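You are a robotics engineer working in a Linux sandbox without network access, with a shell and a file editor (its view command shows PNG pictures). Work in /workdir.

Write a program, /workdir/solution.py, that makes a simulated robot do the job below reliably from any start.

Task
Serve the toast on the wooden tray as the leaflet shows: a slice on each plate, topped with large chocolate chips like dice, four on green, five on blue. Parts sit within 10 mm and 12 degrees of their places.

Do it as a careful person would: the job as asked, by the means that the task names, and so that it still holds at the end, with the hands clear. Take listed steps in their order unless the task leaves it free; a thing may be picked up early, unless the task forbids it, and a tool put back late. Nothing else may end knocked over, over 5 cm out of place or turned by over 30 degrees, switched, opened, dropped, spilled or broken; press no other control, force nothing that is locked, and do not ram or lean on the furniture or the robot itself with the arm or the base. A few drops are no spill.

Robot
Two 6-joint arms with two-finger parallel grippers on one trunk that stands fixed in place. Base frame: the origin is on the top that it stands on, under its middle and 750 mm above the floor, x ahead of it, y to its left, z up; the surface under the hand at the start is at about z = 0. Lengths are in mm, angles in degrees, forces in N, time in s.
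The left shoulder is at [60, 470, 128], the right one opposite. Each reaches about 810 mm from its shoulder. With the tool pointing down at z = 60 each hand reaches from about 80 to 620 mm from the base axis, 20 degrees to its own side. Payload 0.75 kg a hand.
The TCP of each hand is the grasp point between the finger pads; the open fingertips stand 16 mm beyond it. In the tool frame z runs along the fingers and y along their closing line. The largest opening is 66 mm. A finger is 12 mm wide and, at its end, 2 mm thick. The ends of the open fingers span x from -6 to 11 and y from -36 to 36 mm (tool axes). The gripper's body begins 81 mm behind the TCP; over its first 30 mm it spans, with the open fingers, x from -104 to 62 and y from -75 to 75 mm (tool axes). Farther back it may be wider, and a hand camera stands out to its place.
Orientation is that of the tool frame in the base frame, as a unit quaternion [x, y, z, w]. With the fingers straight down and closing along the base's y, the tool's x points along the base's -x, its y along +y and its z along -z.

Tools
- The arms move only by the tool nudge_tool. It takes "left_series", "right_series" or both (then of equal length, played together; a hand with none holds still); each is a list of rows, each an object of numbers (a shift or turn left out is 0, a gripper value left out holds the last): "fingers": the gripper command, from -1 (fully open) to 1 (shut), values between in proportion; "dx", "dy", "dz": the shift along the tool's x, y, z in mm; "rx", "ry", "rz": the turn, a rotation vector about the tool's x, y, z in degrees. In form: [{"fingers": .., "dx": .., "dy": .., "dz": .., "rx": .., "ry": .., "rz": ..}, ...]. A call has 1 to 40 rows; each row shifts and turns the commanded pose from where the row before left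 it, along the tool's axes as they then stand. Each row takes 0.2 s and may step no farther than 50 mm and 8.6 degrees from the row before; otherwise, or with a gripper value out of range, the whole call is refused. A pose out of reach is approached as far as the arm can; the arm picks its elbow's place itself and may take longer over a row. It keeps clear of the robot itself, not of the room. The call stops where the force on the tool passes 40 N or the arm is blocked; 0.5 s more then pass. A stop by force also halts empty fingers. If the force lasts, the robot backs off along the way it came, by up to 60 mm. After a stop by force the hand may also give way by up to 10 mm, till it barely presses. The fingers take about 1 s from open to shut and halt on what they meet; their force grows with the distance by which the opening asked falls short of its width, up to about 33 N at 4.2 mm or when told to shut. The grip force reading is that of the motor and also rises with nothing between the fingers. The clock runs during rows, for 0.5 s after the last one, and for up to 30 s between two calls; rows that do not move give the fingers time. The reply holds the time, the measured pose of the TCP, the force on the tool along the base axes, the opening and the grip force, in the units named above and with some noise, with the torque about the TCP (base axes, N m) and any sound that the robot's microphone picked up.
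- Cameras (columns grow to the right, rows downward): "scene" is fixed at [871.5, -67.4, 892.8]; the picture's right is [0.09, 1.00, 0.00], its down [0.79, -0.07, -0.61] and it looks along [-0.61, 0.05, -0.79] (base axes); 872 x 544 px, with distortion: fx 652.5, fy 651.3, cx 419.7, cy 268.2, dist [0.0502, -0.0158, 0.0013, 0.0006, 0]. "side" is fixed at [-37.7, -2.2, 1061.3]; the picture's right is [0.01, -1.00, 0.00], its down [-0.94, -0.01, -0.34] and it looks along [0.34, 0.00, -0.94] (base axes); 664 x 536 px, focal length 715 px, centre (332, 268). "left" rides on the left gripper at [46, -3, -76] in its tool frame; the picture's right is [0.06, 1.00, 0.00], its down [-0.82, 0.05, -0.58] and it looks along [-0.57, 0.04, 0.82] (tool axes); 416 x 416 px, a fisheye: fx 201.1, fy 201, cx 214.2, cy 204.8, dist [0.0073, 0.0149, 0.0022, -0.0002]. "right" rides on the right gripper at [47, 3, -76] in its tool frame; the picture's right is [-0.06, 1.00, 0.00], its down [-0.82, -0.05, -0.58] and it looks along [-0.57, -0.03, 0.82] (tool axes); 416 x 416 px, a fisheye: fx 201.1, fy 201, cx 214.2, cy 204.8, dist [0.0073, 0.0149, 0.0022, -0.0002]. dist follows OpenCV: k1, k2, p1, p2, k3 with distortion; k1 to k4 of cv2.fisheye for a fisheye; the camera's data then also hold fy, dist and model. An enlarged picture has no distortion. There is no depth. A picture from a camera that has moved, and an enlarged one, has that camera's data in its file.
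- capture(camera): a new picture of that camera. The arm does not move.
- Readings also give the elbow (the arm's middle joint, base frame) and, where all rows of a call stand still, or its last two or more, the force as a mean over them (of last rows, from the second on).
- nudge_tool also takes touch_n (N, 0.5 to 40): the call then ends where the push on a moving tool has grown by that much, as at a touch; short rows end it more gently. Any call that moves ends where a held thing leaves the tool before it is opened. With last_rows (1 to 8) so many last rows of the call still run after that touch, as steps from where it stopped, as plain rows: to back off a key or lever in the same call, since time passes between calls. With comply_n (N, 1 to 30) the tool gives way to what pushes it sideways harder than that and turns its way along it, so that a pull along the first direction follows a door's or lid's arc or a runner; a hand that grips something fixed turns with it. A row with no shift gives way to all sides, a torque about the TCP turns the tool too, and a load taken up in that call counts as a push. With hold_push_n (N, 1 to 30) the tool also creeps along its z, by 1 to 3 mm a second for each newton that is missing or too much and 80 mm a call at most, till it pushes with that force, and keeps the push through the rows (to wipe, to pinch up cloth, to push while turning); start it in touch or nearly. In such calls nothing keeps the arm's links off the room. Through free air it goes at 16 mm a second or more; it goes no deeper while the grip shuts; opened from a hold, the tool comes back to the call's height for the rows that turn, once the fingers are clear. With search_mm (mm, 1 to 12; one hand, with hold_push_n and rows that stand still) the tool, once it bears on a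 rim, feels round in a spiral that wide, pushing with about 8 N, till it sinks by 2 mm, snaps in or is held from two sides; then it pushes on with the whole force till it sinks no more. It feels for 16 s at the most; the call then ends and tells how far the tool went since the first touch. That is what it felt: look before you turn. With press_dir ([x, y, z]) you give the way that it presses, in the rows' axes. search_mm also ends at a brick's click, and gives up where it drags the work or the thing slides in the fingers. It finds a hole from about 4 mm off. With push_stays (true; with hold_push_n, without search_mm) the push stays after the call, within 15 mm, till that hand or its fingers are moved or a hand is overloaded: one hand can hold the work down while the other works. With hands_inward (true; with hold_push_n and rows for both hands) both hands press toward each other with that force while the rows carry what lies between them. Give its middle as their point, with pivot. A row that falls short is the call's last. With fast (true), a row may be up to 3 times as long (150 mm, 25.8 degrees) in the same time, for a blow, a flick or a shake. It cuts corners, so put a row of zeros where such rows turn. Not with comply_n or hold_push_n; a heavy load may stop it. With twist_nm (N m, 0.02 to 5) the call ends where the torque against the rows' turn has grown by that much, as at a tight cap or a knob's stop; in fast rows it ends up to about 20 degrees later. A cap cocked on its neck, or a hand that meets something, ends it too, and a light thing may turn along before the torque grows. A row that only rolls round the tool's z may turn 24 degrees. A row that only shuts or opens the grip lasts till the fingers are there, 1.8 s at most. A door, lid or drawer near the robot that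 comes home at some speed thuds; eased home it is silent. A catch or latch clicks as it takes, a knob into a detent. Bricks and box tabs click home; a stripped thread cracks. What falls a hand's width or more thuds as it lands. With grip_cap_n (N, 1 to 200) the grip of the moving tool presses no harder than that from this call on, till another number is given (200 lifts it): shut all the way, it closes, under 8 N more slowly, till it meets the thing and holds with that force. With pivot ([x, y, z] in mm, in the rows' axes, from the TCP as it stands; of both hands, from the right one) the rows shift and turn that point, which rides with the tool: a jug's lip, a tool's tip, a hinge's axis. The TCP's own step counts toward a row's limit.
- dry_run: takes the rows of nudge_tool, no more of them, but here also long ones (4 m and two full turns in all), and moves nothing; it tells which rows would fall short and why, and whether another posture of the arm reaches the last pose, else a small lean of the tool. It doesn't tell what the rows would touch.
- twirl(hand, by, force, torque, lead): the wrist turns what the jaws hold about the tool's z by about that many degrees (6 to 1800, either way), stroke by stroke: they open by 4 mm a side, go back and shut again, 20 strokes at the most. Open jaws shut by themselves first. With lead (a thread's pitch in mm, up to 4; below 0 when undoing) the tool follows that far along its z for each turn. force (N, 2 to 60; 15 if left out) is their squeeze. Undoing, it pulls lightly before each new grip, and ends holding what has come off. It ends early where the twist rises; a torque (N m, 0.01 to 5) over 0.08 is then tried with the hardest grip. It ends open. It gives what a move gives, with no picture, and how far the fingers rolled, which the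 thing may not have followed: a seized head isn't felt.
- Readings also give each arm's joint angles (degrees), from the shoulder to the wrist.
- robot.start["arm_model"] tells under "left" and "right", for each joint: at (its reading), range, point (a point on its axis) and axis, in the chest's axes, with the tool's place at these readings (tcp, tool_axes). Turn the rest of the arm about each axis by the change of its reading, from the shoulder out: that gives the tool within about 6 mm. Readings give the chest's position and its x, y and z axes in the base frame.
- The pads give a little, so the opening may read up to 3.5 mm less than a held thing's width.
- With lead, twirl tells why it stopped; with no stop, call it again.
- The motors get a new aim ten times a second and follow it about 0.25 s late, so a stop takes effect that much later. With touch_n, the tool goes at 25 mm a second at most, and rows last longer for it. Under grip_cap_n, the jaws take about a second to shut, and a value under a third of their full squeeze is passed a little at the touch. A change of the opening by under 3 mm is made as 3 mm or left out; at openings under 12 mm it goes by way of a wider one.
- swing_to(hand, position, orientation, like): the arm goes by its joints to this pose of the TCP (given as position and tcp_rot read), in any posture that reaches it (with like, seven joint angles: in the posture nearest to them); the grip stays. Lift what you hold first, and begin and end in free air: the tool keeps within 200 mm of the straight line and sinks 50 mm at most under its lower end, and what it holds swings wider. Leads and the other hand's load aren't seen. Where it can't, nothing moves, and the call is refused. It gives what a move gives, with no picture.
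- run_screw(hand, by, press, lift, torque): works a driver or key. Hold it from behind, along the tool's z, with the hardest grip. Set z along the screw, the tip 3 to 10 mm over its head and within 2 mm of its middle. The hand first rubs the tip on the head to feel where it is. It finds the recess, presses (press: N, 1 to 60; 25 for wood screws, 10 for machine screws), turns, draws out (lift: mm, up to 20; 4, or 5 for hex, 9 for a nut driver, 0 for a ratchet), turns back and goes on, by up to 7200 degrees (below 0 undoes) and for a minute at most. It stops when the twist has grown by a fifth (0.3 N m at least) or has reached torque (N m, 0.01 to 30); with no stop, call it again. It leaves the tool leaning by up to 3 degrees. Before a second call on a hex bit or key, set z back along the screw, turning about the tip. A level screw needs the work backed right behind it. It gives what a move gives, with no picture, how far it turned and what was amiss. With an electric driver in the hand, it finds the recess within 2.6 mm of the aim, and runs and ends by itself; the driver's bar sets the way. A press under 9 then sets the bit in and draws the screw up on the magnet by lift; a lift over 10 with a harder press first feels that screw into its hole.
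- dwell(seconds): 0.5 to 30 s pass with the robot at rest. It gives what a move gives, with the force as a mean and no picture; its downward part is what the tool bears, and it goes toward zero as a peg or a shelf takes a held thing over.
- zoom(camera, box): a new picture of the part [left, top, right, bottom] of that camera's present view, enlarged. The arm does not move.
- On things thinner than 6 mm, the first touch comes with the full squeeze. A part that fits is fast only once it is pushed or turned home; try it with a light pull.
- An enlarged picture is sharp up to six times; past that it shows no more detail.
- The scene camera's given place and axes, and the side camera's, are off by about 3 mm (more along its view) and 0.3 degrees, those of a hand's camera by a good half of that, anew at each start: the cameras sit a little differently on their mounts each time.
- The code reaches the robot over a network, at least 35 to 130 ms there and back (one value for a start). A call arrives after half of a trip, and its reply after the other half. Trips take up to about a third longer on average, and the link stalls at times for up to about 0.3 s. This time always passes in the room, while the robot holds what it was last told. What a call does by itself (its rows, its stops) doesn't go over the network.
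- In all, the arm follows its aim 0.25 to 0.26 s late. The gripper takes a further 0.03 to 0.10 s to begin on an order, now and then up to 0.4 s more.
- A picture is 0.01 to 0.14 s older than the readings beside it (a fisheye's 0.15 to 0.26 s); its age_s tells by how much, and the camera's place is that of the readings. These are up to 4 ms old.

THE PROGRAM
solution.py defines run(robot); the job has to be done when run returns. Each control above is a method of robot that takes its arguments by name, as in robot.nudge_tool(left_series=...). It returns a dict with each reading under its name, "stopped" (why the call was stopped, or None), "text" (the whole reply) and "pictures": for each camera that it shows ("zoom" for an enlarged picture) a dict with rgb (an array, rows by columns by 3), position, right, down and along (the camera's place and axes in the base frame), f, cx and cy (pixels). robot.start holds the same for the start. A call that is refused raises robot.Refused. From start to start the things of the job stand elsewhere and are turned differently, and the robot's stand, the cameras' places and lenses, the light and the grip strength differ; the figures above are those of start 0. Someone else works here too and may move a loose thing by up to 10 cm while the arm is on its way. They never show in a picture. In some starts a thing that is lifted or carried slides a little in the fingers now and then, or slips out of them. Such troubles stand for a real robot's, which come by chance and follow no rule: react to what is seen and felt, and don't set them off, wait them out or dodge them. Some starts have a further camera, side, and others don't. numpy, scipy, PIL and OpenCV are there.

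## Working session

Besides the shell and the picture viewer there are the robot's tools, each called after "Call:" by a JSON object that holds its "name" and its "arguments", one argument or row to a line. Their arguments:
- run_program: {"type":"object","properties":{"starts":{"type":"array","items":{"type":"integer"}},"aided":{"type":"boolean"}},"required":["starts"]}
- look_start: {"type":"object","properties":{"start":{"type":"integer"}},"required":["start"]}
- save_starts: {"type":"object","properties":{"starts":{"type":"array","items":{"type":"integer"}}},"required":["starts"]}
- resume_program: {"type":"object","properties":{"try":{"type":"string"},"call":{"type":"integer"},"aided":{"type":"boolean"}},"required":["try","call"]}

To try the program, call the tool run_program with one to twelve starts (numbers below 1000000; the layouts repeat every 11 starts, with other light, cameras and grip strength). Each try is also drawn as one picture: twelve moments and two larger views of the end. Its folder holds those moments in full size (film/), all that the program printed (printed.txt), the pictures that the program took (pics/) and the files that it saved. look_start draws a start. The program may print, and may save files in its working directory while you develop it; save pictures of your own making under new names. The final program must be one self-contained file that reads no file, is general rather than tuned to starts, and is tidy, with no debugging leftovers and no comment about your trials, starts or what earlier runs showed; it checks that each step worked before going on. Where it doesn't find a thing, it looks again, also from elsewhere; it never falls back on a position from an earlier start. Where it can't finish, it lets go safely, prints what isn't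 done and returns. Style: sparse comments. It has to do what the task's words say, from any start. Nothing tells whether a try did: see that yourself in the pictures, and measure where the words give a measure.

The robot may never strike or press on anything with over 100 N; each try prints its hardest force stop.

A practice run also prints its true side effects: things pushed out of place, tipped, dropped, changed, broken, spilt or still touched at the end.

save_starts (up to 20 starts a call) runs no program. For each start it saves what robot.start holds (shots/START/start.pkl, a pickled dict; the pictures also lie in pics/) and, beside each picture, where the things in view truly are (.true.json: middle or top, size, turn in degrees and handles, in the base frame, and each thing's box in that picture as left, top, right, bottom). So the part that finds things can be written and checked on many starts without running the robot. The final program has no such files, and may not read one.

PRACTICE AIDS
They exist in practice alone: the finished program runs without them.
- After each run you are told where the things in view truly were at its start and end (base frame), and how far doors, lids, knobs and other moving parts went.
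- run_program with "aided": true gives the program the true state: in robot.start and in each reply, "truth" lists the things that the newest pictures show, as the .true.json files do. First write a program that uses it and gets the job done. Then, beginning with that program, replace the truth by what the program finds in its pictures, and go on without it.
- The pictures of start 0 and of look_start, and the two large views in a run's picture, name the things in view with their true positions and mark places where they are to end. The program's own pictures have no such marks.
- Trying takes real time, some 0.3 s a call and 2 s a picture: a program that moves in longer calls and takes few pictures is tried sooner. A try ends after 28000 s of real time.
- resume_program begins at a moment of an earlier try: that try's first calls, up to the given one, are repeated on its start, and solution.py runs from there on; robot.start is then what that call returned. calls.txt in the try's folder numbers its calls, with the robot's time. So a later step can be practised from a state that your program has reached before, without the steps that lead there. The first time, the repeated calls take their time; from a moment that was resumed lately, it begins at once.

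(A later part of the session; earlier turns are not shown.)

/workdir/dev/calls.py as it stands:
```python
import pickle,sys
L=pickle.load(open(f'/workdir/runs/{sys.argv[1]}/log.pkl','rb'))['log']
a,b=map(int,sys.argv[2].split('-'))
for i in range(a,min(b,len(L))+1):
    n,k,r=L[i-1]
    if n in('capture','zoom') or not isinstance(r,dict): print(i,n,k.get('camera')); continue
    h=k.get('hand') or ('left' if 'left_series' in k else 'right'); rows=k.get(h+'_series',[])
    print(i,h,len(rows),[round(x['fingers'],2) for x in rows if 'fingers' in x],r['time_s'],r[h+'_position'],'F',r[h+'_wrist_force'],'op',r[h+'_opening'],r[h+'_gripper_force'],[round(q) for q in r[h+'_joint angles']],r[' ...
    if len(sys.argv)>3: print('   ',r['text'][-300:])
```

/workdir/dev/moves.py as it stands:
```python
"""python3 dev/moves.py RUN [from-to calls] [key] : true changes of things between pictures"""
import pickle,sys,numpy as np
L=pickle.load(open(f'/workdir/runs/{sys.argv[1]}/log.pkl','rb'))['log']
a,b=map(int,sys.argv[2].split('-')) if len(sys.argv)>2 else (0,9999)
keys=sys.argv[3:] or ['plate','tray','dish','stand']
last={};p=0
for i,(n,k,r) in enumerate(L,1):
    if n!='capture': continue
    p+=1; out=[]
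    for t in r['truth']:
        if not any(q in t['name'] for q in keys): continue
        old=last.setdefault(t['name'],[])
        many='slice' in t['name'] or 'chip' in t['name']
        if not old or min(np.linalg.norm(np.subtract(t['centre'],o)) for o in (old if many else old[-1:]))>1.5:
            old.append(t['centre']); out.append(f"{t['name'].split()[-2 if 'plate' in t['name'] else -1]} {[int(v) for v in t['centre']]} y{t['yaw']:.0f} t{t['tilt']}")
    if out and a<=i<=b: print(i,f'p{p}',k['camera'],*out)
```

Call:
{"name": "run_program", "arguments": {
  "starts": [21,22,24,0,31,32,33,34],
  "aided": true
}}

```text
start 21: the program ran to its end; ended at 920 s after 478 calls; force stops 0; side effects: none; picture: runs/032_start21/film.png
truly, at the start (base frame, mm): wooden tray middle [266.0, -14.0, 9.0], turned 21.0 degrees; green plate middle [173.0, 266.0, 10.0], turned -68.0 degrees; toast slice middle [408.0, 273.0, 67.0], turned -107.0 degrees; large chocolate chip middle [487.0, -388.0, 10.0], turned -119.0 degrees; large chocolate chip middle [527.0, -382.0, 10.0], turned -72.0 degrees; large chocolate chip middle [548.0, -347.0, 10.0], turned -25.0 degrees; large chocolate chip middle [534.0, -309.0, 10.0], turned 22.0 degrees; blue plate middle [243.0, -429.0, 10.0], turned -146.0 degrees; toast slice middle [458.0, 258.0, 67.0], turned -107.0 degrees; large chocolate chip middle [495.0, -296.0, 10.0], turned 69.0 degrees; large chocolate chip middle [461.0, -319.0, 10.0], turned 116.0 degrees; large chocolate chip middle [457.0, -360.0, 10.0], turned 163.0 degrees; large chocolate chip middle [507.0, -358.0, 10.0], turned -150.0 degrees; large chocolate chip middle [494.0, -327.0, 10.0], turned -103.0 degrees; leaflet middle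 [628.0, 9.0, 133.0], turned -91.0 degrees; wooden toast stand middle [433.0, 266.0, 28.0], turned -107.0 degrees
truly, at the end (base frame, mm): wooden tray middle [266.0, -14.0, 9.0], turned 21.0 degrees; green plate middle [343.0, 19.0, 15.0], turned -75.0 degrees; toast slice middle [344.0, 9.0, 23.0], turned 18.0 degrees; large chocolate chip middle [160.0, -26.0, 35.0], turned -58.0 degrees; large chocolate chip middle [174.0, -77.0, 35.0], turned -12.0 degrees; large chocolate chip middle [223.0, -63.0, 35.0], turned 36.0 degrees; large chocolate chip middle [192.0, -43.0, 35.0], turned 80.0 degrees; blue plate middle [191.0, -41.0, 15.0], turned 86.0 degrees; toast slice middle [192.0, -45.0, 23.0], turned -168.0 degrees; large chocolate chip middle [310.0, 30.0, 35.0], turned 129.0 degrees; large chocolate chip middle [329.0, -20.0, 36.0], turned 163.0 degrees; large chocolate chip middle [374.0, -5.0, 35.0], turned -122.0 degrees; large chocolate chip middle [206.0, -10.0, 35.0], turned -93.0 degrees; large chocolate chip middle [358.0, 46.0, 34.0], turned -88.0 degrees; wooden toast stand middle [433.0, 266.0, 28.0], turned -107.0 degrees; wide yellow dish middle [501.0, -343.0, 16.0], turned -119.0 degrees
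green plate on the tray: the green plate is not where it should be; looking again
The toast is served.
END plate 4.2 slice 3.8/7.4 y-3 z23 chips 4.6/2.0 t1 | plate 2.1 slice 0.9/1.4 y-9 z23 chips 3.7/5.6 t0
calls 478 pics 92 time 919.3

start 22: the program ran to its end; ended at 750 s after 406 calls; force stops 0; side effects: none; picture: runs/032_start22/film.png
truly, at the start (base frame, mm): wooden tray middle [255.0, 17.0, 9.0], turned 22.0 degrees; green plate middle [122.0, 290.0, 10.0], turned 72.0 degrees; toast slice middle [349.0, 329.0, 67.0], turned -109.0 degrees; large chocolate chip middle [478.0, -306.0, 10.0], turned -107.0 degrees; large chocolate chip middle [516.0, -292.0, 10.0], turned -60.0 degrees; large chocolate chip middle [529.0, -254.0, 10.0], turned -13.0 degrees; large chocolate chip middle [507.0, -219.0, 10.0], turned 34.0 degrees; blue plate middle [201.0, -276.0, 10.0], turned 52.0 degrees; toast slice middle [398.0, 312.0, 67.0], turned -109.0 degrees; large chocolate chip middle [466.0, -215.0, 10.0], turned 81.0 degrees; large chocolate chip middle [438.0, -244.0, 10.0], turned 128.0 degrees; large chocolate chip middle [443.0, -285.0, 10.0], turned 175.0 degrees; large chocolate chip middle [492.0, -273.0, 10.0], turned -138.0 degrees; large chocolate chip middle [472.0, -246.0, 10.0], turned -91.0 degrees; leaflet middle [569.0, 83.0, 133.0], turned -91.0 degrees; wide yellow dish middle [482.0, -259.0, 16.0], turned -107.0 degrees
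truly, at the end (base frame, mm): wooden tray middle [255.0, 17.0, 9.0], turned 22.0 degrees; green plate middle [329.0, 46.0, 15.0], turned 64.0 degrees; toast slice middle [184.0, -16.0, 23.0], turned -157.0 degrees; large chocolate chip middle [192.0, 19.0, 35.0], turned -48.0 degrees; large chocolate chip middle [213.0, -31.0, 35.0], turned -14.0 degrees; large chocolate chip middle [181.0, -15.0, 35.0], turned 32.0 degrees; large chocolate chip middle [299.0, 62.0, 35.0], turned 72.0 degrees; blue plate middle [181.0, -14.0, 15.0], turned 64.0 degrees; toast slice middle [333.0, 45.0, 23.0], turned 21.0 degrees; large chocolate chip middle [345.0, 81.0, 35.0], turned 139.0 degrees; large chocolate chip middle [367.0, 27.0, 35.0], turned 173.0 degrees; large chocolate chip middle [149.0, 1.0, 35.0], turned -123.0 degrees; large chocolate chip middle [169.0, -49.0, 35.0], turned -95.0 degrees; large chocolate chip middle [318.0, 12.0, 34.0], turned -74.0 degrees; wooden toast stand middle [373.0, 321.0, 28.0], turned -109.0 degrees; wide yellow dish middle [484.0, -254.0, 16.0], turned -106.0 degrees
The toast is served.
END plate 1.7 slice 1.9/3.4 y-1 z23 chips 6.2/4.9 t1 | plate 1.3 slice 3.1/2.0 y1 z23 chips 2.2/3.3 t0
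calls 406 pics 80 time 749.8

start 24: the program ran to its end; ended at 753 s after 420 calls; force stops 0; side effects: none; picture: runs/032_start24/film.png
truly, at the start (base frame, mm): wooden tray middle [287.0, 28.0, 9.0], turned 177.0 degrees; green plate middle [172.0, 271.0, 10.0], turned -28.0 degrees; toast slice middle [374.0, 240.0, 67.0], turned -90.0 degrees; large chocolate chip middle [486.0, -421.0, 10.0], turned -115.0 degrees; large chocolate chip middle [526.0, -413.0, 10.0], turned -68.0 degrees; large chocolate chip middle [544.0, -376.0, 10.0], turned -21.0 degrees; large chocolate chip middle [527.0, -339.0, 10.0], turned 26.0 degrees; blue plate middle [150.0, -197.0, 10.0], turned 11.0 degrees; toast slice middle [426.0, 239.0, 67.0], turned -90.0 degrees; large chocolate chip middle [487.0, -329.0, 10.0], turned 73.0 degrees; large chocolate chip middle [455.0, -354.0, 10.0], turned 120.0 degrees; large chocolate chip middle [454.0, -395.0, 10.0], turned 167.0 degrees; large chocolate chip middle [504.0, -390.0, 10.0], turned -146.0 degrees; large chocolate chip middle [489.0, -360.0, 10.0], turned -99.0 degrees; wide yellow dish middle [497.0, -375.0, 16.0], turned -115.0 degrees; wooden toast stand middle [400.0, 239.0, 28.0], turned -90.0 degrees
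truly, at the end (base frame, mm): wooden tray middle [287.0, 28.0, 9.0], turned 177.0 degrees; green plate middle [208.0, 32.0, 15.0], turned -50.0 degrees; toast slice middle [208.0, 38.0, 23.0], turned 177.0 degrees; large chocolate chip middle [340.0, -2.0, 35.0], turned -84.0 degrees; large chocolate chip middle [389.0, -1.0, 34.0], turned -43.0 degrees; large chocolate chip middle [345.0, 56.0, 35.0], turned 26.0 degrees; large chocolate chip middle [367.0, 27.0, 35.0], turned 72.0 degrees; blue plate middle [368.0, 24.0, 15.0], turned -10.0 degrees; toast slice middle [366.0, 31.0, 23.0], turned -3.0 degrees; large chocolate chip middle [231.0, 6.0, 35.0], turned 120.0 degrees; large chocolate chip middle [232.0, 58.0, 35.0], turned -136.0 degrees; large chocolate chip middle [185.0, 63.0, 35.0], turned -119.0 degrees; large chocolate chip middle [393.0, 55.0, 35.0], turned -56.0 degrees; large chocolate chip middle [182.0, 8.0, 35.0], turned -38.0 degrees; wide yellow dish middle [499.0, -379.0, 16.0], turned -115.0 degrees; wooden toast stand middle [400.0, 239.0, 28.0], turned -90.0 degrees
chip 3 on blue: the fingers missed the chip; looking again
The toast is served.
END plate 1.9 slice 3.5/3.3 y0 z23 chips 3.1/3.3 t1 | plate 0.3 slice 5.0/4.8 y0 z23 chips 5.5/4.6 t1
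calls 420 pics 79 time 752.5

start 0: the program ran to its end; ended at 830 s after 445 calls; force stops 0; side effects: none; picture: runs/032_start0/film.png
truly, at the start (base frame, mm): wooden tray middle [255.0, 17.0, 9.0], turned 22.0 degrees; green plate middle [122.0, 290.0, 10.0], turned 72.0 degrees; toast slice middle [349.0, 329.0, 67.0], turned -109.0 degrees; large chocolate chip middle [478.0, -306.0, 10.0], turned -107.0 degrees; large chocolate chip middle [516.0, -292.0, 10.0], turned -60.0 degrees; large chocolate chip middle [529.0, -254.0, 10.0], turned -13.0 degrees; large chocolate chip middle [507.0, -219.0, 10.0], turned 34.0 degrees; blue plate middle [201.0, -276.0, 10.0], turned 52.0 degrees; toast slice middle [398.0, 312.0, 67.0], turned -109.0 degrees; large chocolate chip middle [466.0, -215.0, 10.0], turned 81.0 degrees; large chocolate chip middle [438.0, -244.0, 10.0], turned 128.0 degrees; large chocolate chip middle [443.0, -285.0, 10.0], turned 175.0 degrees; large chocolate chip middle [492.0, -273.0, 10.0], turned -138.0 degrees; large chocolate chip middle [472.0, -246.0, 10.0], turned -91.0 degrees; wide yellow dish middle [482.0, -259.0, 16.0], turned -107.0 degrees; leaflet middle [569.0, 83.0, 133.0], turned -91.0 degrees
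truly, at the end (base frame, mm): wooden tray middle [255.0, 17.0, 9.0], turned 22.0 degrees; green plate middle [330.0, 45.0, 15.0], turned 63.0 degrees; toast slice middle [333.0, 43.0, 23.0], turned 27.0 degrees; large chocolate chip middle [164.0, -49.0, 36.0], turned -62.0 degrees; large chocolate chip middle [148.0, 1.0, 35.0], turned -17.0 degrees; large chocolate chip middle [178.0, -15.0, 35.0], turned 32.0 degrees; large chocolate chip middle [297.0, 59.0, 35.0], turned 78.0 degrees; blue plate middle [183.0, -13.0, 15.0], turned 72.0 degrees; toast slice middle [180.0, -19.0, 23.0], turned -163.0 degrees; large chocolate chip middle [344.0, 82.0, 35.0], turned 140.0 degrees; large chocolate chip middle [366.0, 33.0, 35.0], turned 172.0 degrees; large chocolate chip middle [192.0, 19.0, 34.0], turned -141.0 degrees; large chocolate chip middle [210.0, -33.0, 34.0], turned -96.0 degrees; large chocolate chip middle [316.0, 10.0, 35.0], turned -46.0 degrees; wooden toast stand middle [373.0, 320.0, 28.0], turned -109.0 degrees; wide yellow dish middle [493.0, -247.0, 16.0], turned -107.0 degrees
chip 2 on blue: the chip is not where it was; looking again
The toast is served.
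END plate 2.3 slice 2.6/1.8 y5 z23 chips 4.4/6.7 t0 | plate 3.1 slice 3.3/5.1 y-5 z23 chips 4.3/3.4 t1
calls 445 pics 80 time 829.9

start 31: the program ran to its end; ended at 803 s after 443 calls; force stops 0; side effects: none; picture: runs/032_start31/film.png
truly, at the start (base frame, mm): wooden tray middle [242.0, 9.0, 9.0], turned 90.0 degrees; green plate middle [222.0, 350.0, 10.0], turned -117.0 degrees; toast slice middle [372.0, 300.0, 67.0], turned -85.0 degrees; large chocolate chip middle [403.0, -388.0, 10.0], turned -70.0 degrees; large chocolate chip middle [426.0, -354.0, 10.0], turned -23.0 degrees; large chocolate chip middle [413.0, -315.0, 10.0], turned 24.0 degrees; large chocolate chip middle [375.0, -301.0, 10.0], turned 71.0 degrees; blue plate middle [62.0, -269.0, 10.0], turned 97.0 degrees; toast slice middle [424.0, 304.0, 67.0], turned -85.0 degrees; large chocolate chip middle [340.0, -322.0, 10.0], turned 118.0 degrees; large chocolate chip middle [334.0, -362.0, 10.0], turned 165.0 degrees; large chocolate chip middle [362.0, -392.0, 10.0], turned -148.0 degrees; large chocolate chip middle [395.0, -353.0, 10.0], turned -101.0 degrees; large chocolate chip middle [363.0, -343.0, 10.0], turned -54.0 degrees; wide yellow dish middle [379.0, -348.0, 16.0], turned -70.0 degrees; wooden toast stand middle [398.0, 302.0, 28.0], turned -85.0 degrees
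truly, at the end (base frame, mm): wooden tray middle [242.0, 8.0, 9.0], turned 90.0 degrees; green plate middle [235.0, 91.0, 15.0], turned 166.0 degrees; toast slice middle [242.0, -72.0, 23.0], turned -89.0 degrees; large chocolate chip middle [211.0, -48.0, 35.0], turned -10.0 degrees; large chocolate chip middle [268.0, -49.0, 35.0], turned 14.0 degrees; large chocolate chip middle [214.0, 66.0, 35.0], turned 96.0 degrees; large chocolate chip middle [210.0, 113.0, 35.0], turned -169.0 degrees; blue plate middle [235.0, -72.0, 15.0], turned 58.0 degrees; toast slice middle [238.0, 91.0, 23.0], turned -89.0 degrees; large chocolate chip middle [268.0, 66.0, 35.0], turned -152.0 degrees; large chocolate chip middle [267.0, 116.0, 35.0], turned -63.0 degrees; large chocolate chip middle [215.0, -96.0, 35.0], turned -105.0 degrees; large chocolate chip middle [266.0, -97.0, 35.0], turned -74.0 degrees; large chocolate chip middle [241.0, -72.0, 35.0], turned 18.0 degrees; wide yellow dish middle [382.0, -345.0, 16.0], turned -71.0 degrees; wooden toast stand middle [398.0, 302.0, 28.0], turned -85.0 degrees
STOPPED 146 stopped in row 2 (left hand): the held thing left the tool; the commanded pose is now the measured one
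slice on the blue plate: stopped in row 2 (left hand): the held thing left the tool; the commanded pose is now the measured one; looking again
STOPPED 220 stopped in row 13 (right hand): the held thing left the tool; the commanded pose is now the measured one
chip 2 on green: stopped in row 13 (right hand): the held thing left the tool; the commanded pose is now the measured one; looking again
The toast is served.
END plate 7.3 slice 7.0/0.3 y1 z23 chips 5.0/5.5 t0 | plate 7.1 slice 2.9/4.3 y1 z23 chips 4.1/2.6 t125
calls 443 pics 88 time 802.8

start 32: the program ran to its end; ended at 760 s after 399 calls; force stops 0; side effects: none; picture: runs/032_start32/film.png
truly, at the start (base frame, mm): wooden tray middle [266.0, -14.0, 9.0], turned 21.0 degrees; green plate middle [173.0, 266.0, 10.0], turned -68.0 degrees; toast slice middle [408.0, 273.0, 67.0], turned -107.0 degrees; large chocolate chip middle [487.0, -388.0, 10.0], turned -119.0 degrees; large chocolate chip middle [527.0, -382.0, 10.0], turned -72.0 degrees; large chocolate chip middle [548.0, -347.0, 10.0], turned -25.0 degrees; large chocolate chip middle [534.0, -309.0, 10.0], turned 22.0 degrees; blue plate middle [243.0, -429.0, 10.0], turned -146.0 degrees; toast slice middle [458.0, 258.0, 67.0], turned -107.0 degrees; large chocolate chip middle [495.0, -296.0, 10.0], turned 69.0 degrees; large chocolate chip middle [461.0, -319.0, 10.0], turned 116.0 degrees; large chocolate chip middle [457.0, -360.0, 10.0], turned 163.0 degrees; large chocolate chip middle [507.0, -359.0, 10.0], turned -150.0 degrees; large chocolate chip middle [494.0, -328.0, 10.0], turned -103.0 degrees; wide yellow dish middle [501.0, -343.0, 16.0], turned -119.0 degrees; leaflet middle [628.0, 9.0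, 133.0], turned -91.0 degrees
truly, at the end (base frame, mm): wooden tray middle [266.0, -14.0, 9.0], turned 21.0 degrees; green plate middle [340.0, 14.0, 15.0], turned -88.0 degrees; toast slice middle [344.0, 11.0, 23.0], turned 20.0 degrees; large chocolate chip middle [330.0, -21.0, 35.0], turned -74.0 degrees; large chocolate chip middle [311.0, 28.0, 35.0], turned 3.0 degrees; large chocolate chip middle [190.0, -47.0, 35.0], turned 34.0 degrees; large chocolate chip middle [222.0, -63.0, 35.0], turned 63.0 degrees; blue plate middle [192.0, -42.0, 15.0], turned 86.0 degrees; toast slice middle [192.0, -51.0, 23.0], turned -161.0 degrees; large chocolate chip middle [178.0, -80.0, 36.0], turned 114.0 degrees; large chocolate chip middle [159.0, -30.0, 35.0], turned 178.0 degrees; large chocolate chip middle [374.0, -4.0, 35.0], turned 178.0 degrees; large chocolate chip middle [356.0, 48.0, 35.0], turned -75.0 degrees; large chocolate chip middle [204.0, -13.0, 34.0], turned -44.0 degrees; wooden toast stand middle [433.0, 266.0, 28.0], turned -107.0 degrees; wide yellow dish middle [503.0, -343.0, 16.0], turned -120.0 degrees
The toast is served.
END plate 1.9 slice 2.1/3.1 y-1 z23 chips 3.9/2.7 t1 | plate 1.9 slice 5.5/6.5 y-2 z23 chips 4.0/3.2 t1
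calls 399 pics 78 time 759.4

start 33: the program ran to its end; ended at 771 s after 417 calls; force stops 0; side effects: none; picture: runs/032_start33/film.png
truly, at the start (base frame, mm): wooden tray middle [255.0, 17.0, 9.0], turned 22.0 degrees; green plate middle [122.0, 290.0, 10.0], turned 72.0 degrees; toast slice middle [349.0, 329.0, 67.0], turned -109.0 degrees; large chocolate chip middle [478.0, -306.0, 10.0], turned -107.0 degrees; large chocolate chip middle [516.0, -292.0, 10.0], turned -60.0 degrees; large chocolate chip middle [529.0, -254.0, 10.0], turned -13.0 degrees; large chocolate chip middle [507.0, -219.0, 10.0], turned 34.0 degrees; blue plate middle [201.0, -276.0, 10.0], turned 52.0 degrees; toast slice middle [398.0, 312.0, 67.0], turned -109.0 degrees; large chocolate chip middle [466.0, -215.0, 10.0], turned 81.0 degrees; large chocolate chip middle [438.0, -244.0, 10.0], turned 128.0 degrees; large chocolate chip middle [443.0, -285.0, 10.0], turned 175.0 degrees; large chocolate chip middle [492.0, -273.0, 10.0], turned -138.0 degrees; large chocolate chip middle [472.0, -246.0, 10.0], turned -91.0 degrees; leaflet middle [569.0, 83.0, 133.0], turned -91.0 degrees; wide yellow dish middle [482.0, -259.0, 16.0], turned -107.0 degrees
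truly, at the end (base frame, mm): wooden tray middle [255.0, 17.0, 9.0], turned 22.0 degrees; green plate middle [332.0, 50.0, 15.0], turned 64.0 degrees; toast slice middle [331.0, 46.0, 23.0], turned 19.0 degrees; large chocolate chip middle [195.0, 21.0, 35.0], turned -47.0 degrees; large chocolate chip middle [214.0, -30.0, 35.0], turned -14.0 degrees; large chocolate chip middle [180.0, -13.0, 35.0], turned 32.0 degrees; large chocolate chip middle [299.0, 64.0, 35.0], turned 64.0 degrees; blue plate middle [182.0, -13.0, 15.0], turned -126.0 degrees; toast slice middle [186.0, -14.0, 23.0], turned -160.0 degrees; large chocolate chip middle [344.0, 82.0, 35.0], turned 140.0 degrees; large chocolate chip middle [366.0, 30.0, 34.0], turned 173.0 degrees; large chocolate chip middle [149.0, 3.0, 35.0], turned -124.0 degrees; large chocolate chip middle [168.0, -47.0, 34.0], turned -96.0 degrees; large chocolate chip middle [318.0, 12.0, 35.0], turned -47.0 degrees; wooden toast stand middle [373.0, 320.0, 28.0], turned -109.0 degrees; wide yellow dish middle [482.0, -258.0, 16.0], turned -106.0 degrees
The toast is served.
END plate 3.3 slice 1.2/2.4 y-3 z23 chips 3.8/4.5 t1 | plate 2.1 slice 5.4/3.4 y-2 z23 chips 3.0/5.3 t1
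calls 417 pics 86 time 770.3

start 34: the program ran to its end; ended at 842 s after 473 calls; force stops 0; side effects: none; picture: runs/032_start34/film.png
truly, at the start (base frame, mm): wooden tray middle [281.0, 12.0, 9.0], turned 83.0 degrees; green plate middle [158.0, 305.0, 10.0], turned 86.0 degrees; toast slice middle [351.0, 328.0, 67.0], turned -94.0 degrees; large chocolate chip middle [567.0, -281.0, 10.0], turned -52.0 degrees; large chocolate chip middle [578.0, -242.0, 10.0], turned -5.0 degrees; large chocolate chip middle [553.0, -209.0, 10.0], turned 42.0 degrees; large chocolate chip middle [512.0, -208.0, 10.0], turned 89.0 degrees; blue plate middle [148.0, -307.0, 10.0], turned -19.0 degrees; toast slice middle [403.0, 325.0, 67.0], turned -94.0 degrees; large chocolate chip middle [486.0, -239.0, 10.0], turned 136.0 degrees; large chocolate chip middle [494.0, -279.0, 10.0], turned -177.0 degrees; large chocolate chip middle [530.0, -298.0, 10.0], turned -130.0 degrees; large chocolate chip middle [548.0, -251.0, 10.0], turned -83.0 degrees; large chocolate chip middle [514.0, -251.0, 10.0], turned -36.0 degrees; leaflet middle [569.0, 142.0, 133.0], turned -92.0 degrees; wooden toast stand middle [377.0, 326.0, 28.0], turned -94.0 degrees
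truly, at the end (base frame, mm): wooden tray middle [281.0, 12.0, 9.0], turned 83.0 degrees; green plate middle [287.0, 96.0, 15.0], turned -91.0 degrees; toast slice middle [276.0, -67.0, 23.0], turned -96.0 degrees; large chocolate chip middle [298.0, -97.0, 34.0], turned -27.0 degrees; large chocolate chip middle [302.0, -46.0, 35.0], turned 28.0 degrees; large chocolate chip middle [249.0, -42.0, 35.0], turned 72.0 degrees; large chocolate chip middle [241.0, -88.0, 35.0], turned 120.0 degrees; blue plate middle [273.0, -69.0, 15.0], turned -37.0 degrees; toast slice middle [295.0, 97.0, 23.0], turned -98.0 degrees; large chocolate chip middle [315.0, 70.0, 35.0], turned -153.0 degrees; large chocolate chip middle [268.0, 124.0, 35.0], turned -87.0 degrees; large chocolate chip middle [261.0, 75.0, 34.0], turned -85.0 degrees; large chocolate chip middle [272.0, -70.0, 35.0], turned -52.0 degrees; large chocolate chip middle [322.0, 114.0, 35.0], turned 41.0 degrees; wooden toast stand middle [375.0, 326.0, 28.0], turned -94.0 degrees; wide yellow dish middle [533.0, -248.0, 16.0], turned -51.0 degrees
STOPPED 178 stopped in row 4 (right hand): the held thing left the tool; the commanded pose is now the measured one
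chip 1 on green: stopped in row 4 (right hand): the held thing left the tool; the commanded pose is now the measured one; looking again
STOPPED 306 stopped in row 4 (right hand): the held thing left the tool; the commanded pose is now the measured one
chip 1 on blue: stopped in row 4 (right hand): the held thing left the tool; the commanded pose is now the measured one; looking again
The toast is served.
END plate 5.3 slice 5.1/5.5 y-1 z23 chips 4.7/3.4 t1 | plate 2.0 slice 2.8/2.3 y1 z23 chips 3.3/3.6 t1
calls 473 pics 86 time 841.1
```

```bash
cd /workdir; for s in 21 22 24 0 31 32 33 34; do echo "== $s"; grep -E "ingrip" runs/032_start$s/diag.txt | sed -E 's/ z[0-9]+-[0-9]+ y-?[0-9]+//g; s/op [^ ]+ -> [^ ]+//; s/ +/ /g'; grep -oE "op [0-9.]+/[0-9.]+ (-> [0-9.]+)?" runs/032_start$s/diag.txt | tail -n +5 | sed -E 's/op //; s/\/[0-9.]+ //; s/-> />/' | tr '\n' ' '; echo; done
```

```text
== 21
l h170 l45 ingrip [0.8 3.7] T [-0.1 -2.1] t2 ingrip [-0.2 -0.1] T [2.2 1.3] t2 [77 p25] green [2.2 2.2 0.4] T [2.6 2.2] t0
r h-50 l45 ingrip [-3.1 3.3] T [-2.2 -1.3] t3 ingrip [0.8 0.8] T [-4.9 2.9] t3 [116 p34] blue [-5. 2.2 -0.1] T [-5.8 3.3] t0
l op 5.0/33.0 ingrip [ 5.9 -1.1] T [-5.5 4.2] t1 ingrip [-1.2 -2.9] T [0.1 2.1] t1 ingrip [-1.2 0.2] T [-0.9 -0.7] t1 [147 p40] blue [ 0. -0.9 0.2] T [-0.9 -0.7] t0
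11.5>11.5 14.7>14.9 16.0>16.0 14.7>14.7 16.4>16.4 14.9>14.9 14.7>14.7 16.0>16.0 15.3>15.1 16.2>16.2 
== 22
l h171 l45 ingrip [ 3.5 -0.4] T [0.4 3.4] t2 ingrip [-0.1 -0.4] T [4.1 1.9] t2 [55 p19] green [3.4 1.9 0.3] T [4.1 1.9] t0
r h-50 l45 ingrip [0.7 2.5] T [-7.1 1.4] t4 ingrip [-1. 1.4] T [-5.8 2. ] t5 [89 p28] blue [-5.9 2.2 0.2] T [-6.3 3.3] t0
l op 5.3/33.0 ingrip [ 6.8 -0.4] T [-6.3 3.3] t0 ingrip [ 1.6 -0.8] T [-1.7 1.4] t0 [113 p33] blue [-1.2 1.8 0.3] T [-1.7 1.4] t0
11.8>11.8 16.3>16.3 15.2>15.2 16.3>16.3 15.2>14.8 14.8>14.8 16.0>16.0 15.2>15.2 16.3>16.3 14.8>14.8 
== 24
l h-150 l45 ingrip [-2.2 0.4] T [-0.2 1.8] t0 [47 p18] green [-1.3 0.3 0.4] T [-0.2 1.8] t0
r h130 l45 ingrip [0.1 1.9] T [ 0.2 -0.8] t3 [78 p26] blue [0.3 1.3 0.1] T [0.1 0.2] t0
15.0>15.0 15.0>15.0 15.0>15.0 15.0>15.0 14.7>14.7 16.2>16.2 15.3>15.0 15.3>15.3 15.6>15.6 
== 0
l h170 l45 ingrip [ 1.3 -0.1] T [1.3 3.1] t3 [48 p18] green [1.2 2.2 0.5] T [1.3 3.1] t0
r h-50 l45 ingrip [-1.7 4.2] T [-2.3 -2.7] t2 ingrip [0.7 1.4] T [-3. 0.8] t2 [87 p27] blue [-4.2 0.8 0.3] T [-3.9 1.2] t0
16.0>16.0 16.4>16.4 16.4>16.4 14.6>14.6 14.8>14.8 15.6>15.6 16.2>16.2 15.0>15.0 16.0>16.0 
== 31
l h50 l45 ingrip [ 1.6 -2.8] T [0. 1.] t2 ingrip [ 0.2 -0.7] T [-2. -1.] t3 [50 p19] green [-1.7 -0.4 0.1] T [-1. -1.] t0
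r h-130 l45 ingrip [-3.4 2.5] T [-1. -2.] t1 ingrip [-1.4 -0.2] T [1. 0.] t0 [84 p28] blue [-0.2 -1. 0.2] T [0. 1.] t0
14.4>14.0 15.0 16.0>16.0 16.2>16.2 14.6>14.6 14.4>14.4 14.8>14.8 16.4>16.4 15.8>15.8 15.6>15.6 
== 32
l h171 l45 ingrip [ 2.3 -1.9] T [-0.2 3.3] t0 ingrip [ 0.2 -0.1] T [1.9 0.4] t1 [55 p19] green [1.5 1.5 0.4] T [2.2 1.3] t0
r h-50 l45 ingrip [-1.6 1.1] T [-1.5 0.6] t2 [89 p27] blue [-0.4 -0.5 0.2] T [-1.5 0.6] t0
16.0>16.0 15.8>15.8 14.7>14.7 16.0>16.0 13.9>13.9 14.6>14.6 16.2>16.2 16.2>16.2 15.2>15.2 
== 33
ingrip [ 5.5 -0.4] T [0.8 4.4] t2 ingrip [ 0.5 -0.3] T [5.1 1.6] t2 [67 p27] green [4.6 1.2 0.4] T [5.1 1.6] t0
r op 5.0/33.2 ingrip [-4. -2.6] T [2.8 1.4] t1 ingrip [0.5 1.5] T [-2.4 -0.8] t1 [92 p32] green [-2.2 -2.4 0.3] T [-2.8 -1.8] t0
ingrip [-0.1 2. ] T [-3. 0.8] t2 [125 p40] blue [-2.3 0.3 0. ] T [-3. 0.8] t0
11.5>11.5 16.2>16.2 16.2>16.2 16.5>16.5 15.0>15.0 14.8>14.8 16.0>16.0 15.2>15.2 16.5>16.5 14.8>14.8 
== 34
l h-50 l44 ingrip [-2.8 -4.6] T [ 3.6 -1.4] t0 ingrip [ 0.1 -1.7] T [-0.9 2. ] t1 [54 p19] green [-0.7 3.1 0.4] T [-0.9 2. ] t0
r h-130 l45 ingrip [-0.9 2.6] T [-1.4 -0.3] t1 ingrip [-0.1 0.4] T [0.4 1.9] t1 [89 p28] blue [0.2 2.2 0.3] T [0.4 1.9] t0
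14.8 15.9>15.9 16.3>16.3 14.4>14.4 14.8>14.8 14.4 16.3>16.3 14.8>14.8 15.9>15.9 15.2>15.2 16.6>16.6 
```

```bash
cd /workdir && for s in 21 22 24 0 31 32 33 34; do echo "== $s"; grep -E "slice|misses|refit" runs/032_start$s/diag.txt | sed -E 's/ +/ /g' | cut -c1-170; done; python3 dev/moves.py 032_start31 80-260 plate slice; python3 dev/calls.py 032_start34 167-179;  python3 dev/moves.py 032_start34 165-200 chip dish; python3 dev/calls.py 032_start34 295-307; python3 dev/moves.py 032_start34 295-320 chip dish
```

```text
== 21
[24 p12] left misses ['green plate']
[36 p13] refit green plate 0.08->0.89
l op 11.5/2.0 -> 11.5/2.3 h180 l52 [179 p46] slice [11.2 5.1 2.1 1.7 -0.5 2.7] T [8.8 4.6] z15-31 y-177 t178
[191 p48] slice [ 4.9 8.5 2.6 2.9 -0. -0.2] T [2.3 7.2] z16-31 y-180 t179
[202 p50] slice [ 1.2 4.2 2.2 3.2 0.1 -2.7] T [-1.4 3.2] z16-31 y178 t179
[208 p52] left misses ['blue plate', 'slice']
l op 11.5/1.2 -> 11.5/1.3 h-0 l45 [230 p56] slice [ 9.8 0.1 1.6 2.3 -0.7 -14.9] T [10. -0.1] z15-31 y-15 t2
[241 p58] slice [-0.5 0.7 2.2 0.8 1. -9. ] T [-0.8 -0.3] z17-30 y-9 t0
== 22
[14 p8] refit green plate 0.74->0.90
[15 p9] refit green plate 0.82->1.00
l op 11.4/1.5 -> 11.4/1.9 h-180 l52 [141 p39] slice [-0.8 0.4 2.7 0.8 0.8 -1.1] T [-1.8 0.6] z16-30 y179 t179
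[145 p40] left misses ['slice']
[149 p42] left misses ['blue plate', 'slice']
l op 11.8/1.6 -> 11.8/1.7 h-0 l53 [171 p46] slice [-3.2 1.4 2.7 1.5 -0.1 1.3] T [-2.8 1.3] z16-30 y1 t0
== 24
l op 11.7/2.3 -> 11.7/2.2 h-111 l47 [106 p32] slice [ 1.1 7.3 2.2 1.7 0.1 -1.2] T [0.4 7.1] z16-30 y178 t179
[117 p34] slice [2.2 3.4 1.7 2.1 0.4 0.3] T [1.6 3.2] z16-30 y-180 t180
l op 11.7/1.9 -> 11.7/2.0 h-90 l45 [134 p38] refit rack 0.78->0.93
[145 p40] slice [-1.5 5. 2.5 1.1 0.8 0.8] T [-2.2 3.4] z16-30 y0 t1
[320 p61] refit rack 0.69->0.87
== 0
l op 11.6/1.7 -> 11.6/1.3 h-161 l54 [118 p33] slice [-7.9 2.4 1.6 0.9 1.2 7.5] T [-7.4 2.8] z15-31 y-173 t178
[130 p35] slice [-0.5 2.3 1.1 1.2 1. 5.6] T [-1.1 2.4] z16-30 y-175 t180
[136 p37] left misses ['blue plate']
l op 11.6/1.4 -> 11.6/1.6 h0 l53 [158 p41] slice [ 1.9 3.7 0.4 2.1 0. -4.4] T [2. 2.6] z16-30 y-5 t1
== 31
[16 p10] refit rack 0.65->1.04
l op 11.6/1.9 -> 11.6/2.4 h-69 l46 [114 p34] slice [-1. -9.6 1.7 0.1 1.2 -2. ] T [ -2. -11.7] z15-31 y-2 t1
[125 p36] slice [-1.9 -3.5 2. 1.1 0.3 0.5] T [-3. -3.7] z16-30 y0 t0
l op 11.6/1.2 -> 11.6/2.1 h-51 l52 -> 11.6/1.5 h-52 l55 [175 p49] slice [-1.1 -1.3 2.6 1.8 1.3 1.7] T [-1. -2.7] z16-30 y1 t1
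r op 15.0/4.7 [234 p56] refit slice 0.83->0.96
r op 14.8/4.4 -> 14.8/4.1 h-91 l0 [353 p73] refit rack 0.60->0.89
== 32
[92 p28] left misses ['blue plate']
l op 11.5/1.7 -> 11.5/1.8 h-180 l52 [120 p33] slice [-4.8 2.2 1.8 1.4 1.1 0.5] T [-5.8 2.8] z16-31 y-179 t178
[131 p35] slice [-0.1 2.1 1.7 1.3 0.8 -0.8] T [-0.8 1.9] z16-30 y-180 t179
[134 p36] left misses ['slice']
l op 11.7/1.3 -> 11.7/1.1 h1 l45 [160 p42] slice [ 8. 1.3 2. 1.4 -0.9 -7.9] T [8.5 1.5] z15-31 y-8 t2
[171 p44] slice [ 1.8 5.8 2.2 2.6 -0.5 -2.3] T [1.3 5.3] z15-31 y-2 t1
== 33
l op 6.0/33.5 -> 3.2/33.0 h171 l44 [49 p23] side misses ['rack']
r op 4.8/33.2 -> 2.8/33.1 h-50 l45 [113 p37] side misses ['rack']
l op 11.5/2.1 -> 11.5/2.2 h-161 l54 [145 p45] side misses ['rack']
[155 p46] slice [-0.2 -2.9 1.2 0.9 -0.1 -2.4] T [-0.7 -2. ] z16-30 y177 t179
[161 p48] left misses ['blue plate']
l op 11.5/2.1 -> 11.5/2.1 h-0 l53 [173 p51] side misses ['rack']
[183 p52] slice [-6.2 1.3 1. 1.8 1. -1.3] T [-5.4 0.2] z16-30 y-2 t1
r op 15.2/7.7 -> 15.2/7.5 h-172 l0 [348 p74] refit rack 0.60->0.87
== 34
l op 11.8/1.6 -> 11.8/2.0 h-66 l39 [117 p34] slice [-3.1 8.1 0.8 2.1 1.3 3.1] T [-3.7 6. ] z16-30 y3 t1
[131 p36] slice [-4.9 2.3 0.6 1.7 1.5 -1.3] T [-5.1 0.8] z16-30 y-1 t1
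l op 11.8/2.0 -> 11.8/2.2 h-46 l46 [161 p42] slice [-2.8 2.8 1.1 1.1 1.4 1.6] T [-2. 2.] z16-30 y1 t1
r op 14.8/5.2 r op 15.9/6.3 -> 15.9/5.8 h156 l24 [223 p51] refit rack 0.60->0.77
102 p31 left slice [211, 92, 84] y-93 t46
114 p34 left green [236, 91, 15] y164 t0 slice [233, 91, 23] y-92 t1
125 p36 left green [238, 92, 15] y166 t0 slice [241, 92, 23] y-90 t0
141 p39 left slice [224, -74, 97] y-90 t45
157 p42 scene slice [225, -70, 137] y-90 t48 blue [238, -71, 15] y58 t0
163 p46 left slice [227, -69, 91] y-91 t42
175 p49 left slice [242, -72, 23] y-89 t1 blue [235, -72, 15] y58 t0
167 capture right
168 right 4 [] 344.1 [480.9, -227.6, 46.2] F [0.2, 1.0, 0.0] op 24.8 0.1 [38, 22, 0, 99, -30, 45, 71] 
169 right 2 [] 345.1 [481.0, -227.0, 38.0] F [1.4, 0.0, 1.7] op 24.8 0.0 [38, 23, 0, 100, -31, 44, 72] 
170 right 2 [] 346.1 [481.8, -227.6, 32.6] F [0.8, 1.1, 1.3] op 24.8 0.0 [38, 24, 0, 100, -31, 43, 73] 
171 right 2 [0.36] 347.1 [481.9, -227.2, 31.2] F [0.6, 1.0, 2.5] op 20.7 0.0 [38, 24, 0, 100, -31, 42, 73] 
172 right 2 [] 348.1 [481.2, -226.9, 26.6] F [-0.1, -0.4, 0.6] op 20.7 0.1 [38, 24, 0, 100, -31, 42, 72] 
173 right 2 [] 349.0 [481.0, -226.6, 26.5] F [0.1, -0.1, -0.8] op 20.7 0.1 [38, 24, 0, 100, -31, 42, 72] 
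174 right 2 [1.0] 350.4 [480.8, -226.4, 26.5] F [1.0, -0.7, 0.4] op 14.8 4.5 [38, 24, 0, 100, -31, 42, 72] 
175 right 1 [] 351.2 [480.8, -226.5, 26.5] F [1.3, 1.1, 1.5] op 14.8 4.7 [38, 24, 0, 100, -31, 42, 72] 
176 right 1 [] 352.0 [480.8, -226.5, 26.5] F [-0.5, 0.5, 2.3] op 14.8 4.1 [38, 24, 0, 100, -31, 42, 72] 
177 right 1 [] 352.8 [480.7, -226.5, 26.5] F [0.8, 0.2, 1.4] op 14.8 5.2 [38, 24, 0, 100, -31, 42, 72] 
178 right 9 [] 354.0 [479.6, -228.1, 41.2] F [0.1, -0.2, -2.2] op 0.0 11.3 [38, 23, 0, 100, -30, 44, 71] stopped in row 4 (right hand): the held thing left the tool; the commanded pose is now the measured one
179 left 1 [] 354.8 [298.3, 436.2, 298.8] F [1.0, -0.1, 1.2] op 65.9 0.2 [7, -22, 0, 98, 2, 102, 7] 
192 p45 scene chip [489, -240, 10] y160 t0
295 right 4 [] 544.7 [564.4, -276.6, 36.7] F [1.1, 0.7, 0.9] op 24.4 0.1 [22, 42, 0, 62, -4, 75, -126] 
296 right 2 [] 545.7 [563.8, -276.7, 31.2] F [2.4, 0.6, -0.1] op 24.4 0.0 [22, 42, 0, 63, -4, 73, -126] 
297 right 2 [] 546.7 [563.9, -276.9, 32.9] F [1.4, 0.0, -1.0] op 24.4 0.1 [22, 42, 0, 63, -4, 74, -126] 
298 right 2 [] 547.7 [565.1, -276.2, 24.4] F [0.0, -0.5, 2.0] op 24.4 0.0 [22, 43, 0, 64, -4, 72, -126] 
299 right 2 [0.36] 548.7 [565.1, -276.9, 23.1] F [-0.1, -0.4, 0.8] op 21.5 0.1 [22, 43, 0, 64, -4, 72, -126] 
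300 right 2 [] 549.7 [564.9, -277.8, 20.7] F [-1.1, -1.5, 0.8] op 21.5 0.0 [22, 43, 0, 64, -4, 72, -126] 
301 right 2 [] 550.7 [567.6, -276.5, 25.6] F [-4.7, -2.1, -0.3] op 21.5 0.1 [22, 43, 0, 63, -4, 72, -126] 
302 right 2 [1.0] 552.1 [567.7, -276.5, 25.6] F [-2.9, -1.0, 1.6] op 14.4 3.6 [22, 43, 0, 63, -4, 72, -126] 
303 right 1 [] 552.9 [567.7, -276.5, 25.7] F [-2.0, -0.9, 1.7] op 14.4 3.9 [22, 43, 0, 63, -4, 72, -126] 
304 right 1 [] 553.7 [567.7, -276.4, 25.7] F [-2.5, -1.4, 0.7] op 14.4 4.0 [22, 43, 0, 63, -4, 72, -126] 
305 right 1 [] 554.5 [567.8, -276.4, 25.8] F [-1.8, -1.1, 1.0] op 14.4 3.8 [22, 43, 0, 63, -4, 72, -126] 
306 right 9 [] 556.5 [566.3, -276.9, 43.6] F [-4.0, -1.2, -1.0] op 0.0 16.0 [22, 42, 0, 62, -4, 75, -126] stopped in row 4 (right hand): the held thing left the tool; the commanded pose is now the measured one
307 left 1 [] 557.4 [298.6, 434.8, 297.6] F [0.0, -1.1, -1.3] op 65.9 0.0 [7, -22, 0, 98, 2, 102, 7] 
```

```bash
cd /workdir && python3 dev/calls.py 032_start31 101-113 | cut -c1-95; python3 dev/calls.py 032_start31 140-147 | cut -c1-95;  python3 dev/calls.py 032_start31 164-174 | cut -c1-95; python3 dev/calls.py 032_start21 217-229 | cut -c1-95; python3 dev/calls.py 032_start32 150-159 | cut -c1-95;  python3 dev/calls.py 032_start22 161-170 | cut -c1-95
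```

```text
101 left 13 [] 194.3 [259.6, 103.6, 137.7] F [1.9, 0.0, 1.7] op 11.6 2.4 [43, 25, 0, 86, 43, 95
102 capture left
103 capture scene
104 capture side
105 left 4 [] 197.5 [266.8, 106.6, 118.1] F [3.7, -3.1, -1.4] op 11.6 1.9 [41, 24, 0, 90, 43, 8
106 left 2 [] 198.5 [269.5, 107.7, 113.5] F [-0.7, -0.2, 1.1] op 11.6 1.8 [41, 25, 0, 90, 44, 8
107 left 2 [0.33] 199.7 [269.2, 107.9, 112.3] F [0.6, -1.1, 0.5] op 21.6 0.0 [41, 25, 0, 90, 44
108 left 2 [-1.0] 201.3 [269.3, 107.8, 112.3] F [0.1, 0.3, 1.2] op 66.0 0.0 [41, 25, 0, 90, 44,
109 left 20 [] 205.9 [254.5, 105.8, 87.0] F [3.5, -2.7, -0.6] op 66.0 0.1 [46, 17, 0, 101, 36, 
110 left 18 [] 210.1 [260.5, 107.3, 58.8] F [3.5, -4.1, -0.8] op 66.0 0.2 [51, 14, 0, 108, 27, 
111 left 4 [] 211.5 [269.4, 108.9, 59.6] F [-2.8, 2.7, 0.0] op 66.0 0.0 [50, 15, 0, 107, 27, 54
112 left 4 [] 212.9 [269.6, 109.2, 82.3] F [-0.2, 0.6, -2.2] op 66.0 0.2 [50, 12, 0, 106, 26, 5
113 left 34 [-1.0] 220.4 [253.8, 73.4, 123.5] F [1.7, -2.8, -0.2] op 66.0 0.0 [63, 19, 0, 84, 2
140 left 7 [] 284.2 [257.5, -47.9, 133.9] F [1.4, -0.3, 1.9] op 11.6 2.1 [52, 40, 0, 63, 55, 82
141 capture left
142 capture scene
143 capture side
144 left 5 [] 287.8 [258.7, -46.3, 103.1] F [3.8, -5.5, -1.2] op 11.6 1.5 [52, 40, 0, 69, 55, 7
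145 left 2 [] 288.8 [257.5, -44.4, 95.3] F [-0.7, 1.3, 0.6] op 11.8 2.5 [52, 40, 0, 71, 55, 75,
146 left 2 [] 290.3 [256.4, -44.0, 99.4] F [-1.9, 3.4, -0.2] op 11.6 1.9 [52, 40, 0, 70, 55, 76
147 left 1 [] 291.1 [256.4, -44.0, 99.4] F [-2.1, 2.8, -1.0] op 11.6 1.8 [52, 40, 0, 70, 55, 76
164 capture scene
165 capture side
166 left 5 [] 313.9 [260.8, -47.6, 94.3] F [1.1, -0.9, 1.7] op 11.6 1.7 [51, 44, 0, 66, 58, 81,
167 left 2 [] 314.9 [263.0, -46.9, 86.7] F [1.6, -1.4, 2.4] op 12.0 3.6 [51, 44, 0, 66, 58, 80,
168 left 2 [0.33] 316.1 [263.0, -46.9, 86.3] F [0.4, -0.1, 0.9] op 22.0 0.0 [51, 44, 0, 66, 58,
169 left 2 [-1.0] 317.7 [263.0, -47.0, 86.3] F [0.7, -0.7, 2.6] op 66.0 0.0 [51, 44, 0, 66, 58,
170 left 29 [] 324.1 [259.0, -47.9, 67.6] F [3.7, -4.6, -1.0] op 66.0 0.1 [57, 35, 0, 78, 42, 6
171 left 18 [] 328.4 [259.8, -46.9, 55.4] F [2.9, -4.1, -1.8] op 66.0 0.1 [61, 31, 0, 85, 31, 4
172 left 4 [] 329.8 [268.2, -45.9, 56.2] F [-2.8, 4.9, 0.0] op 66.0 0.1 [60, 31, 0, 84, 31, 47,
173 left 4 [] 331.2 [267.6, -45.5, 80.5] F [-0.1, -0.5, -2.0] op 66.0 0.0 [60, 30, 0, 82, 30, 5
174 left 36 [-1.0] 339.0 [239.4, -56.2, 125.5] F [2.7, -5.6, 1.0] op 66.0 0.0 [71, 28, 0, 71, 2
217 left 14 [] 433.4 [194.9, -62.0, 109.9] F [-2.0, 3.4, -0.4] op 11.5 1.3 [62, 44, 0, 55, 43, 
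218 capture left
219 capture scene
220 capture side
221 left 4 [] 436.9 [202.2, -64.9, 89.9] F [-3.7, 4.5, 0.0] op 11.5 2.3 [62, 50, 0, 46, 40, 93,
222 left 2 [] 437.9 [203.5, -67.4, 82.7] F [-2.8, 5.8, -0.2] op 11.5 1.8 [62, 52, 0, 45, 40, 93
223 left 2 [0.33] 439.1 [204.1, -68.4, 82.4] F [-2.3, 2.6, 0.5] op 21.4 0.1 [62, 52, 0, 45, 40,
224 left 2 [-1.0] 440.7 [204.1, -68.4, 82.4] F [-2.3, 2.3, 0.3] op 65.9 0.0 [62, 52, 0, 45, 40,
225 left 20 [] 445.3 [194.3, -69.7, 69.2] F [1.8, -5.7, -0.7] op 65.9 0.0 [67, 48, 0, 48, 25, 8
226 left 18 [] 449.5 [198.4, -73.7, 55.9] F [0.9, -2.5, 1.7] op 65.9 0.1 [72, 49, 0, 47, 10, 86
227 left 4 [] 450.9 [205.7, -63.2, 49.0] F [1.7, -4.8, 0.6] op 65.9 0.1 [71, 49, 0, 48, 10, 86,
228 left 5 [] 452.5 [206.7, -64.0, 85.9] F [0.4, -1.1, -2.6] op 65.9 0.2 [71, 48, 0, 43, 10, 92
229 left 8 [-1.0] 454.7 [188.5, -58.1, 127.4] F [1.0, -6.9, 0.7] op 65.9 0.1 [77, 31, 0, 66, -2
150 capture side
151 left 5 [] 306.0 [198.9, -61.4, 80.2] F [0.2, -1.1, 1.4] op 11.7 1.6 [61, 46, 0, 57, 42, 85,
152 left 2 [] 307.0 [198.7, -60.9, 73.6] F [-0.2, 0.0, 1.0] op 11.7 0.9 [61, 46, 0, 57, 42, 85,
153 left 2 [0.33] 308.1 [199.1, -61.7, 73.1] F [0.5, -1.2, 1.5] op 21.8 0.0 [61, 46, 0, 57, 42,
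154 left 2 [-1.0] 309.7 [199.2, -61.5, 72.7] F [0.0, -0.1, 0.4] op 65.9 0.2 [61, 46, 0, 57, 42,
155 left 20 [] 314.3 [194.5, -63.9, 68.6] F [1.6, -3.0, -0.8] op 65.9 0.1 [67, 43, 0, 57, 26, 8
156 left 18 [] 318.4 [198.8, -65.0, 53.6] F [-0.6, 1.7, -0.4] op 65.9 0.0 [72, 43, 0, 58, 11, 7
157 left 4 [] 319.8 [208.1, -59.4, 51.2] F [-0.8, 2.7, 0.5] op 65.9 0.1 [71, 43, 0, 58, 11, 78,
158 left 5 [] 321.3 [208.6, -60.5, 82.0] F [0.3, -0.7, -1.8] op 65.9 0.2 [70, 42, 0, 54, 11, 83
159 left 7 [-1.0] 323.3 [188.7, -58.9, 128.2] F [1.2, -5.6, 0.3] op 65.9 0.1 [77, 31, 0, 65, -2
161 capture side
162 left 5 [] 316.1 [195.2, -20.4, 63.2] F [0.4, -0.2, 1.0] op 11.8 1.6 [58, 42, 0, 71, 48, 84,
163 left 2 [] 317.1 [194.7, -20.7, 55.9] F [1.1, -0.3, 1.3] op 11.8 1.6 [58, 42, 0, 72, 48, 83,
164 left 2 [0.33] 318.3 [194.7, -20.6, 55.7] F [1.3, -0.5, 0.6] op 21.7 0.2 [58, 42, 0, 72, 48,
165 left 2 [-1.0] 319.9 [194.7, -20.6, 55.7] F [-0.2, 0.0, 0.5] op 66.1 0.1 [58, 42, 0, 72, 48,
166 left 29 [] 326.3 [192.3, -22.7, 51.4] F [0.9, -1.6, -1.5] op 66.1 0.0 [66, 37, 0, 73, 25, 7
167 left 18 [] 330.5 [192.9, -27.8, 46.3] F [-1.1, 3.3, -0.8] op 66.1 0.0 [72, 36, 0, 72, 10, 7
168 left 4 [] 331.9 [201.9, -20.2, 39.5] F [-0.7, 2.7, -0.1] op 66.1 0.0 [70, 36, 0, 72, 9, 72,
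169 left 5 [] 333.5 [202.1, -21.3, 73.1] F [0.2, -0.5, -1.6] op 66.1 0.0 [71, 34, 0, 69, 9, 76,
170 left 7 [-1.0] 335.5 [184.2, -22.9, 118.4] F [1.6, -5.2, -0.2] op 66.1 0.1 [77, 25, 0, 76, -
```

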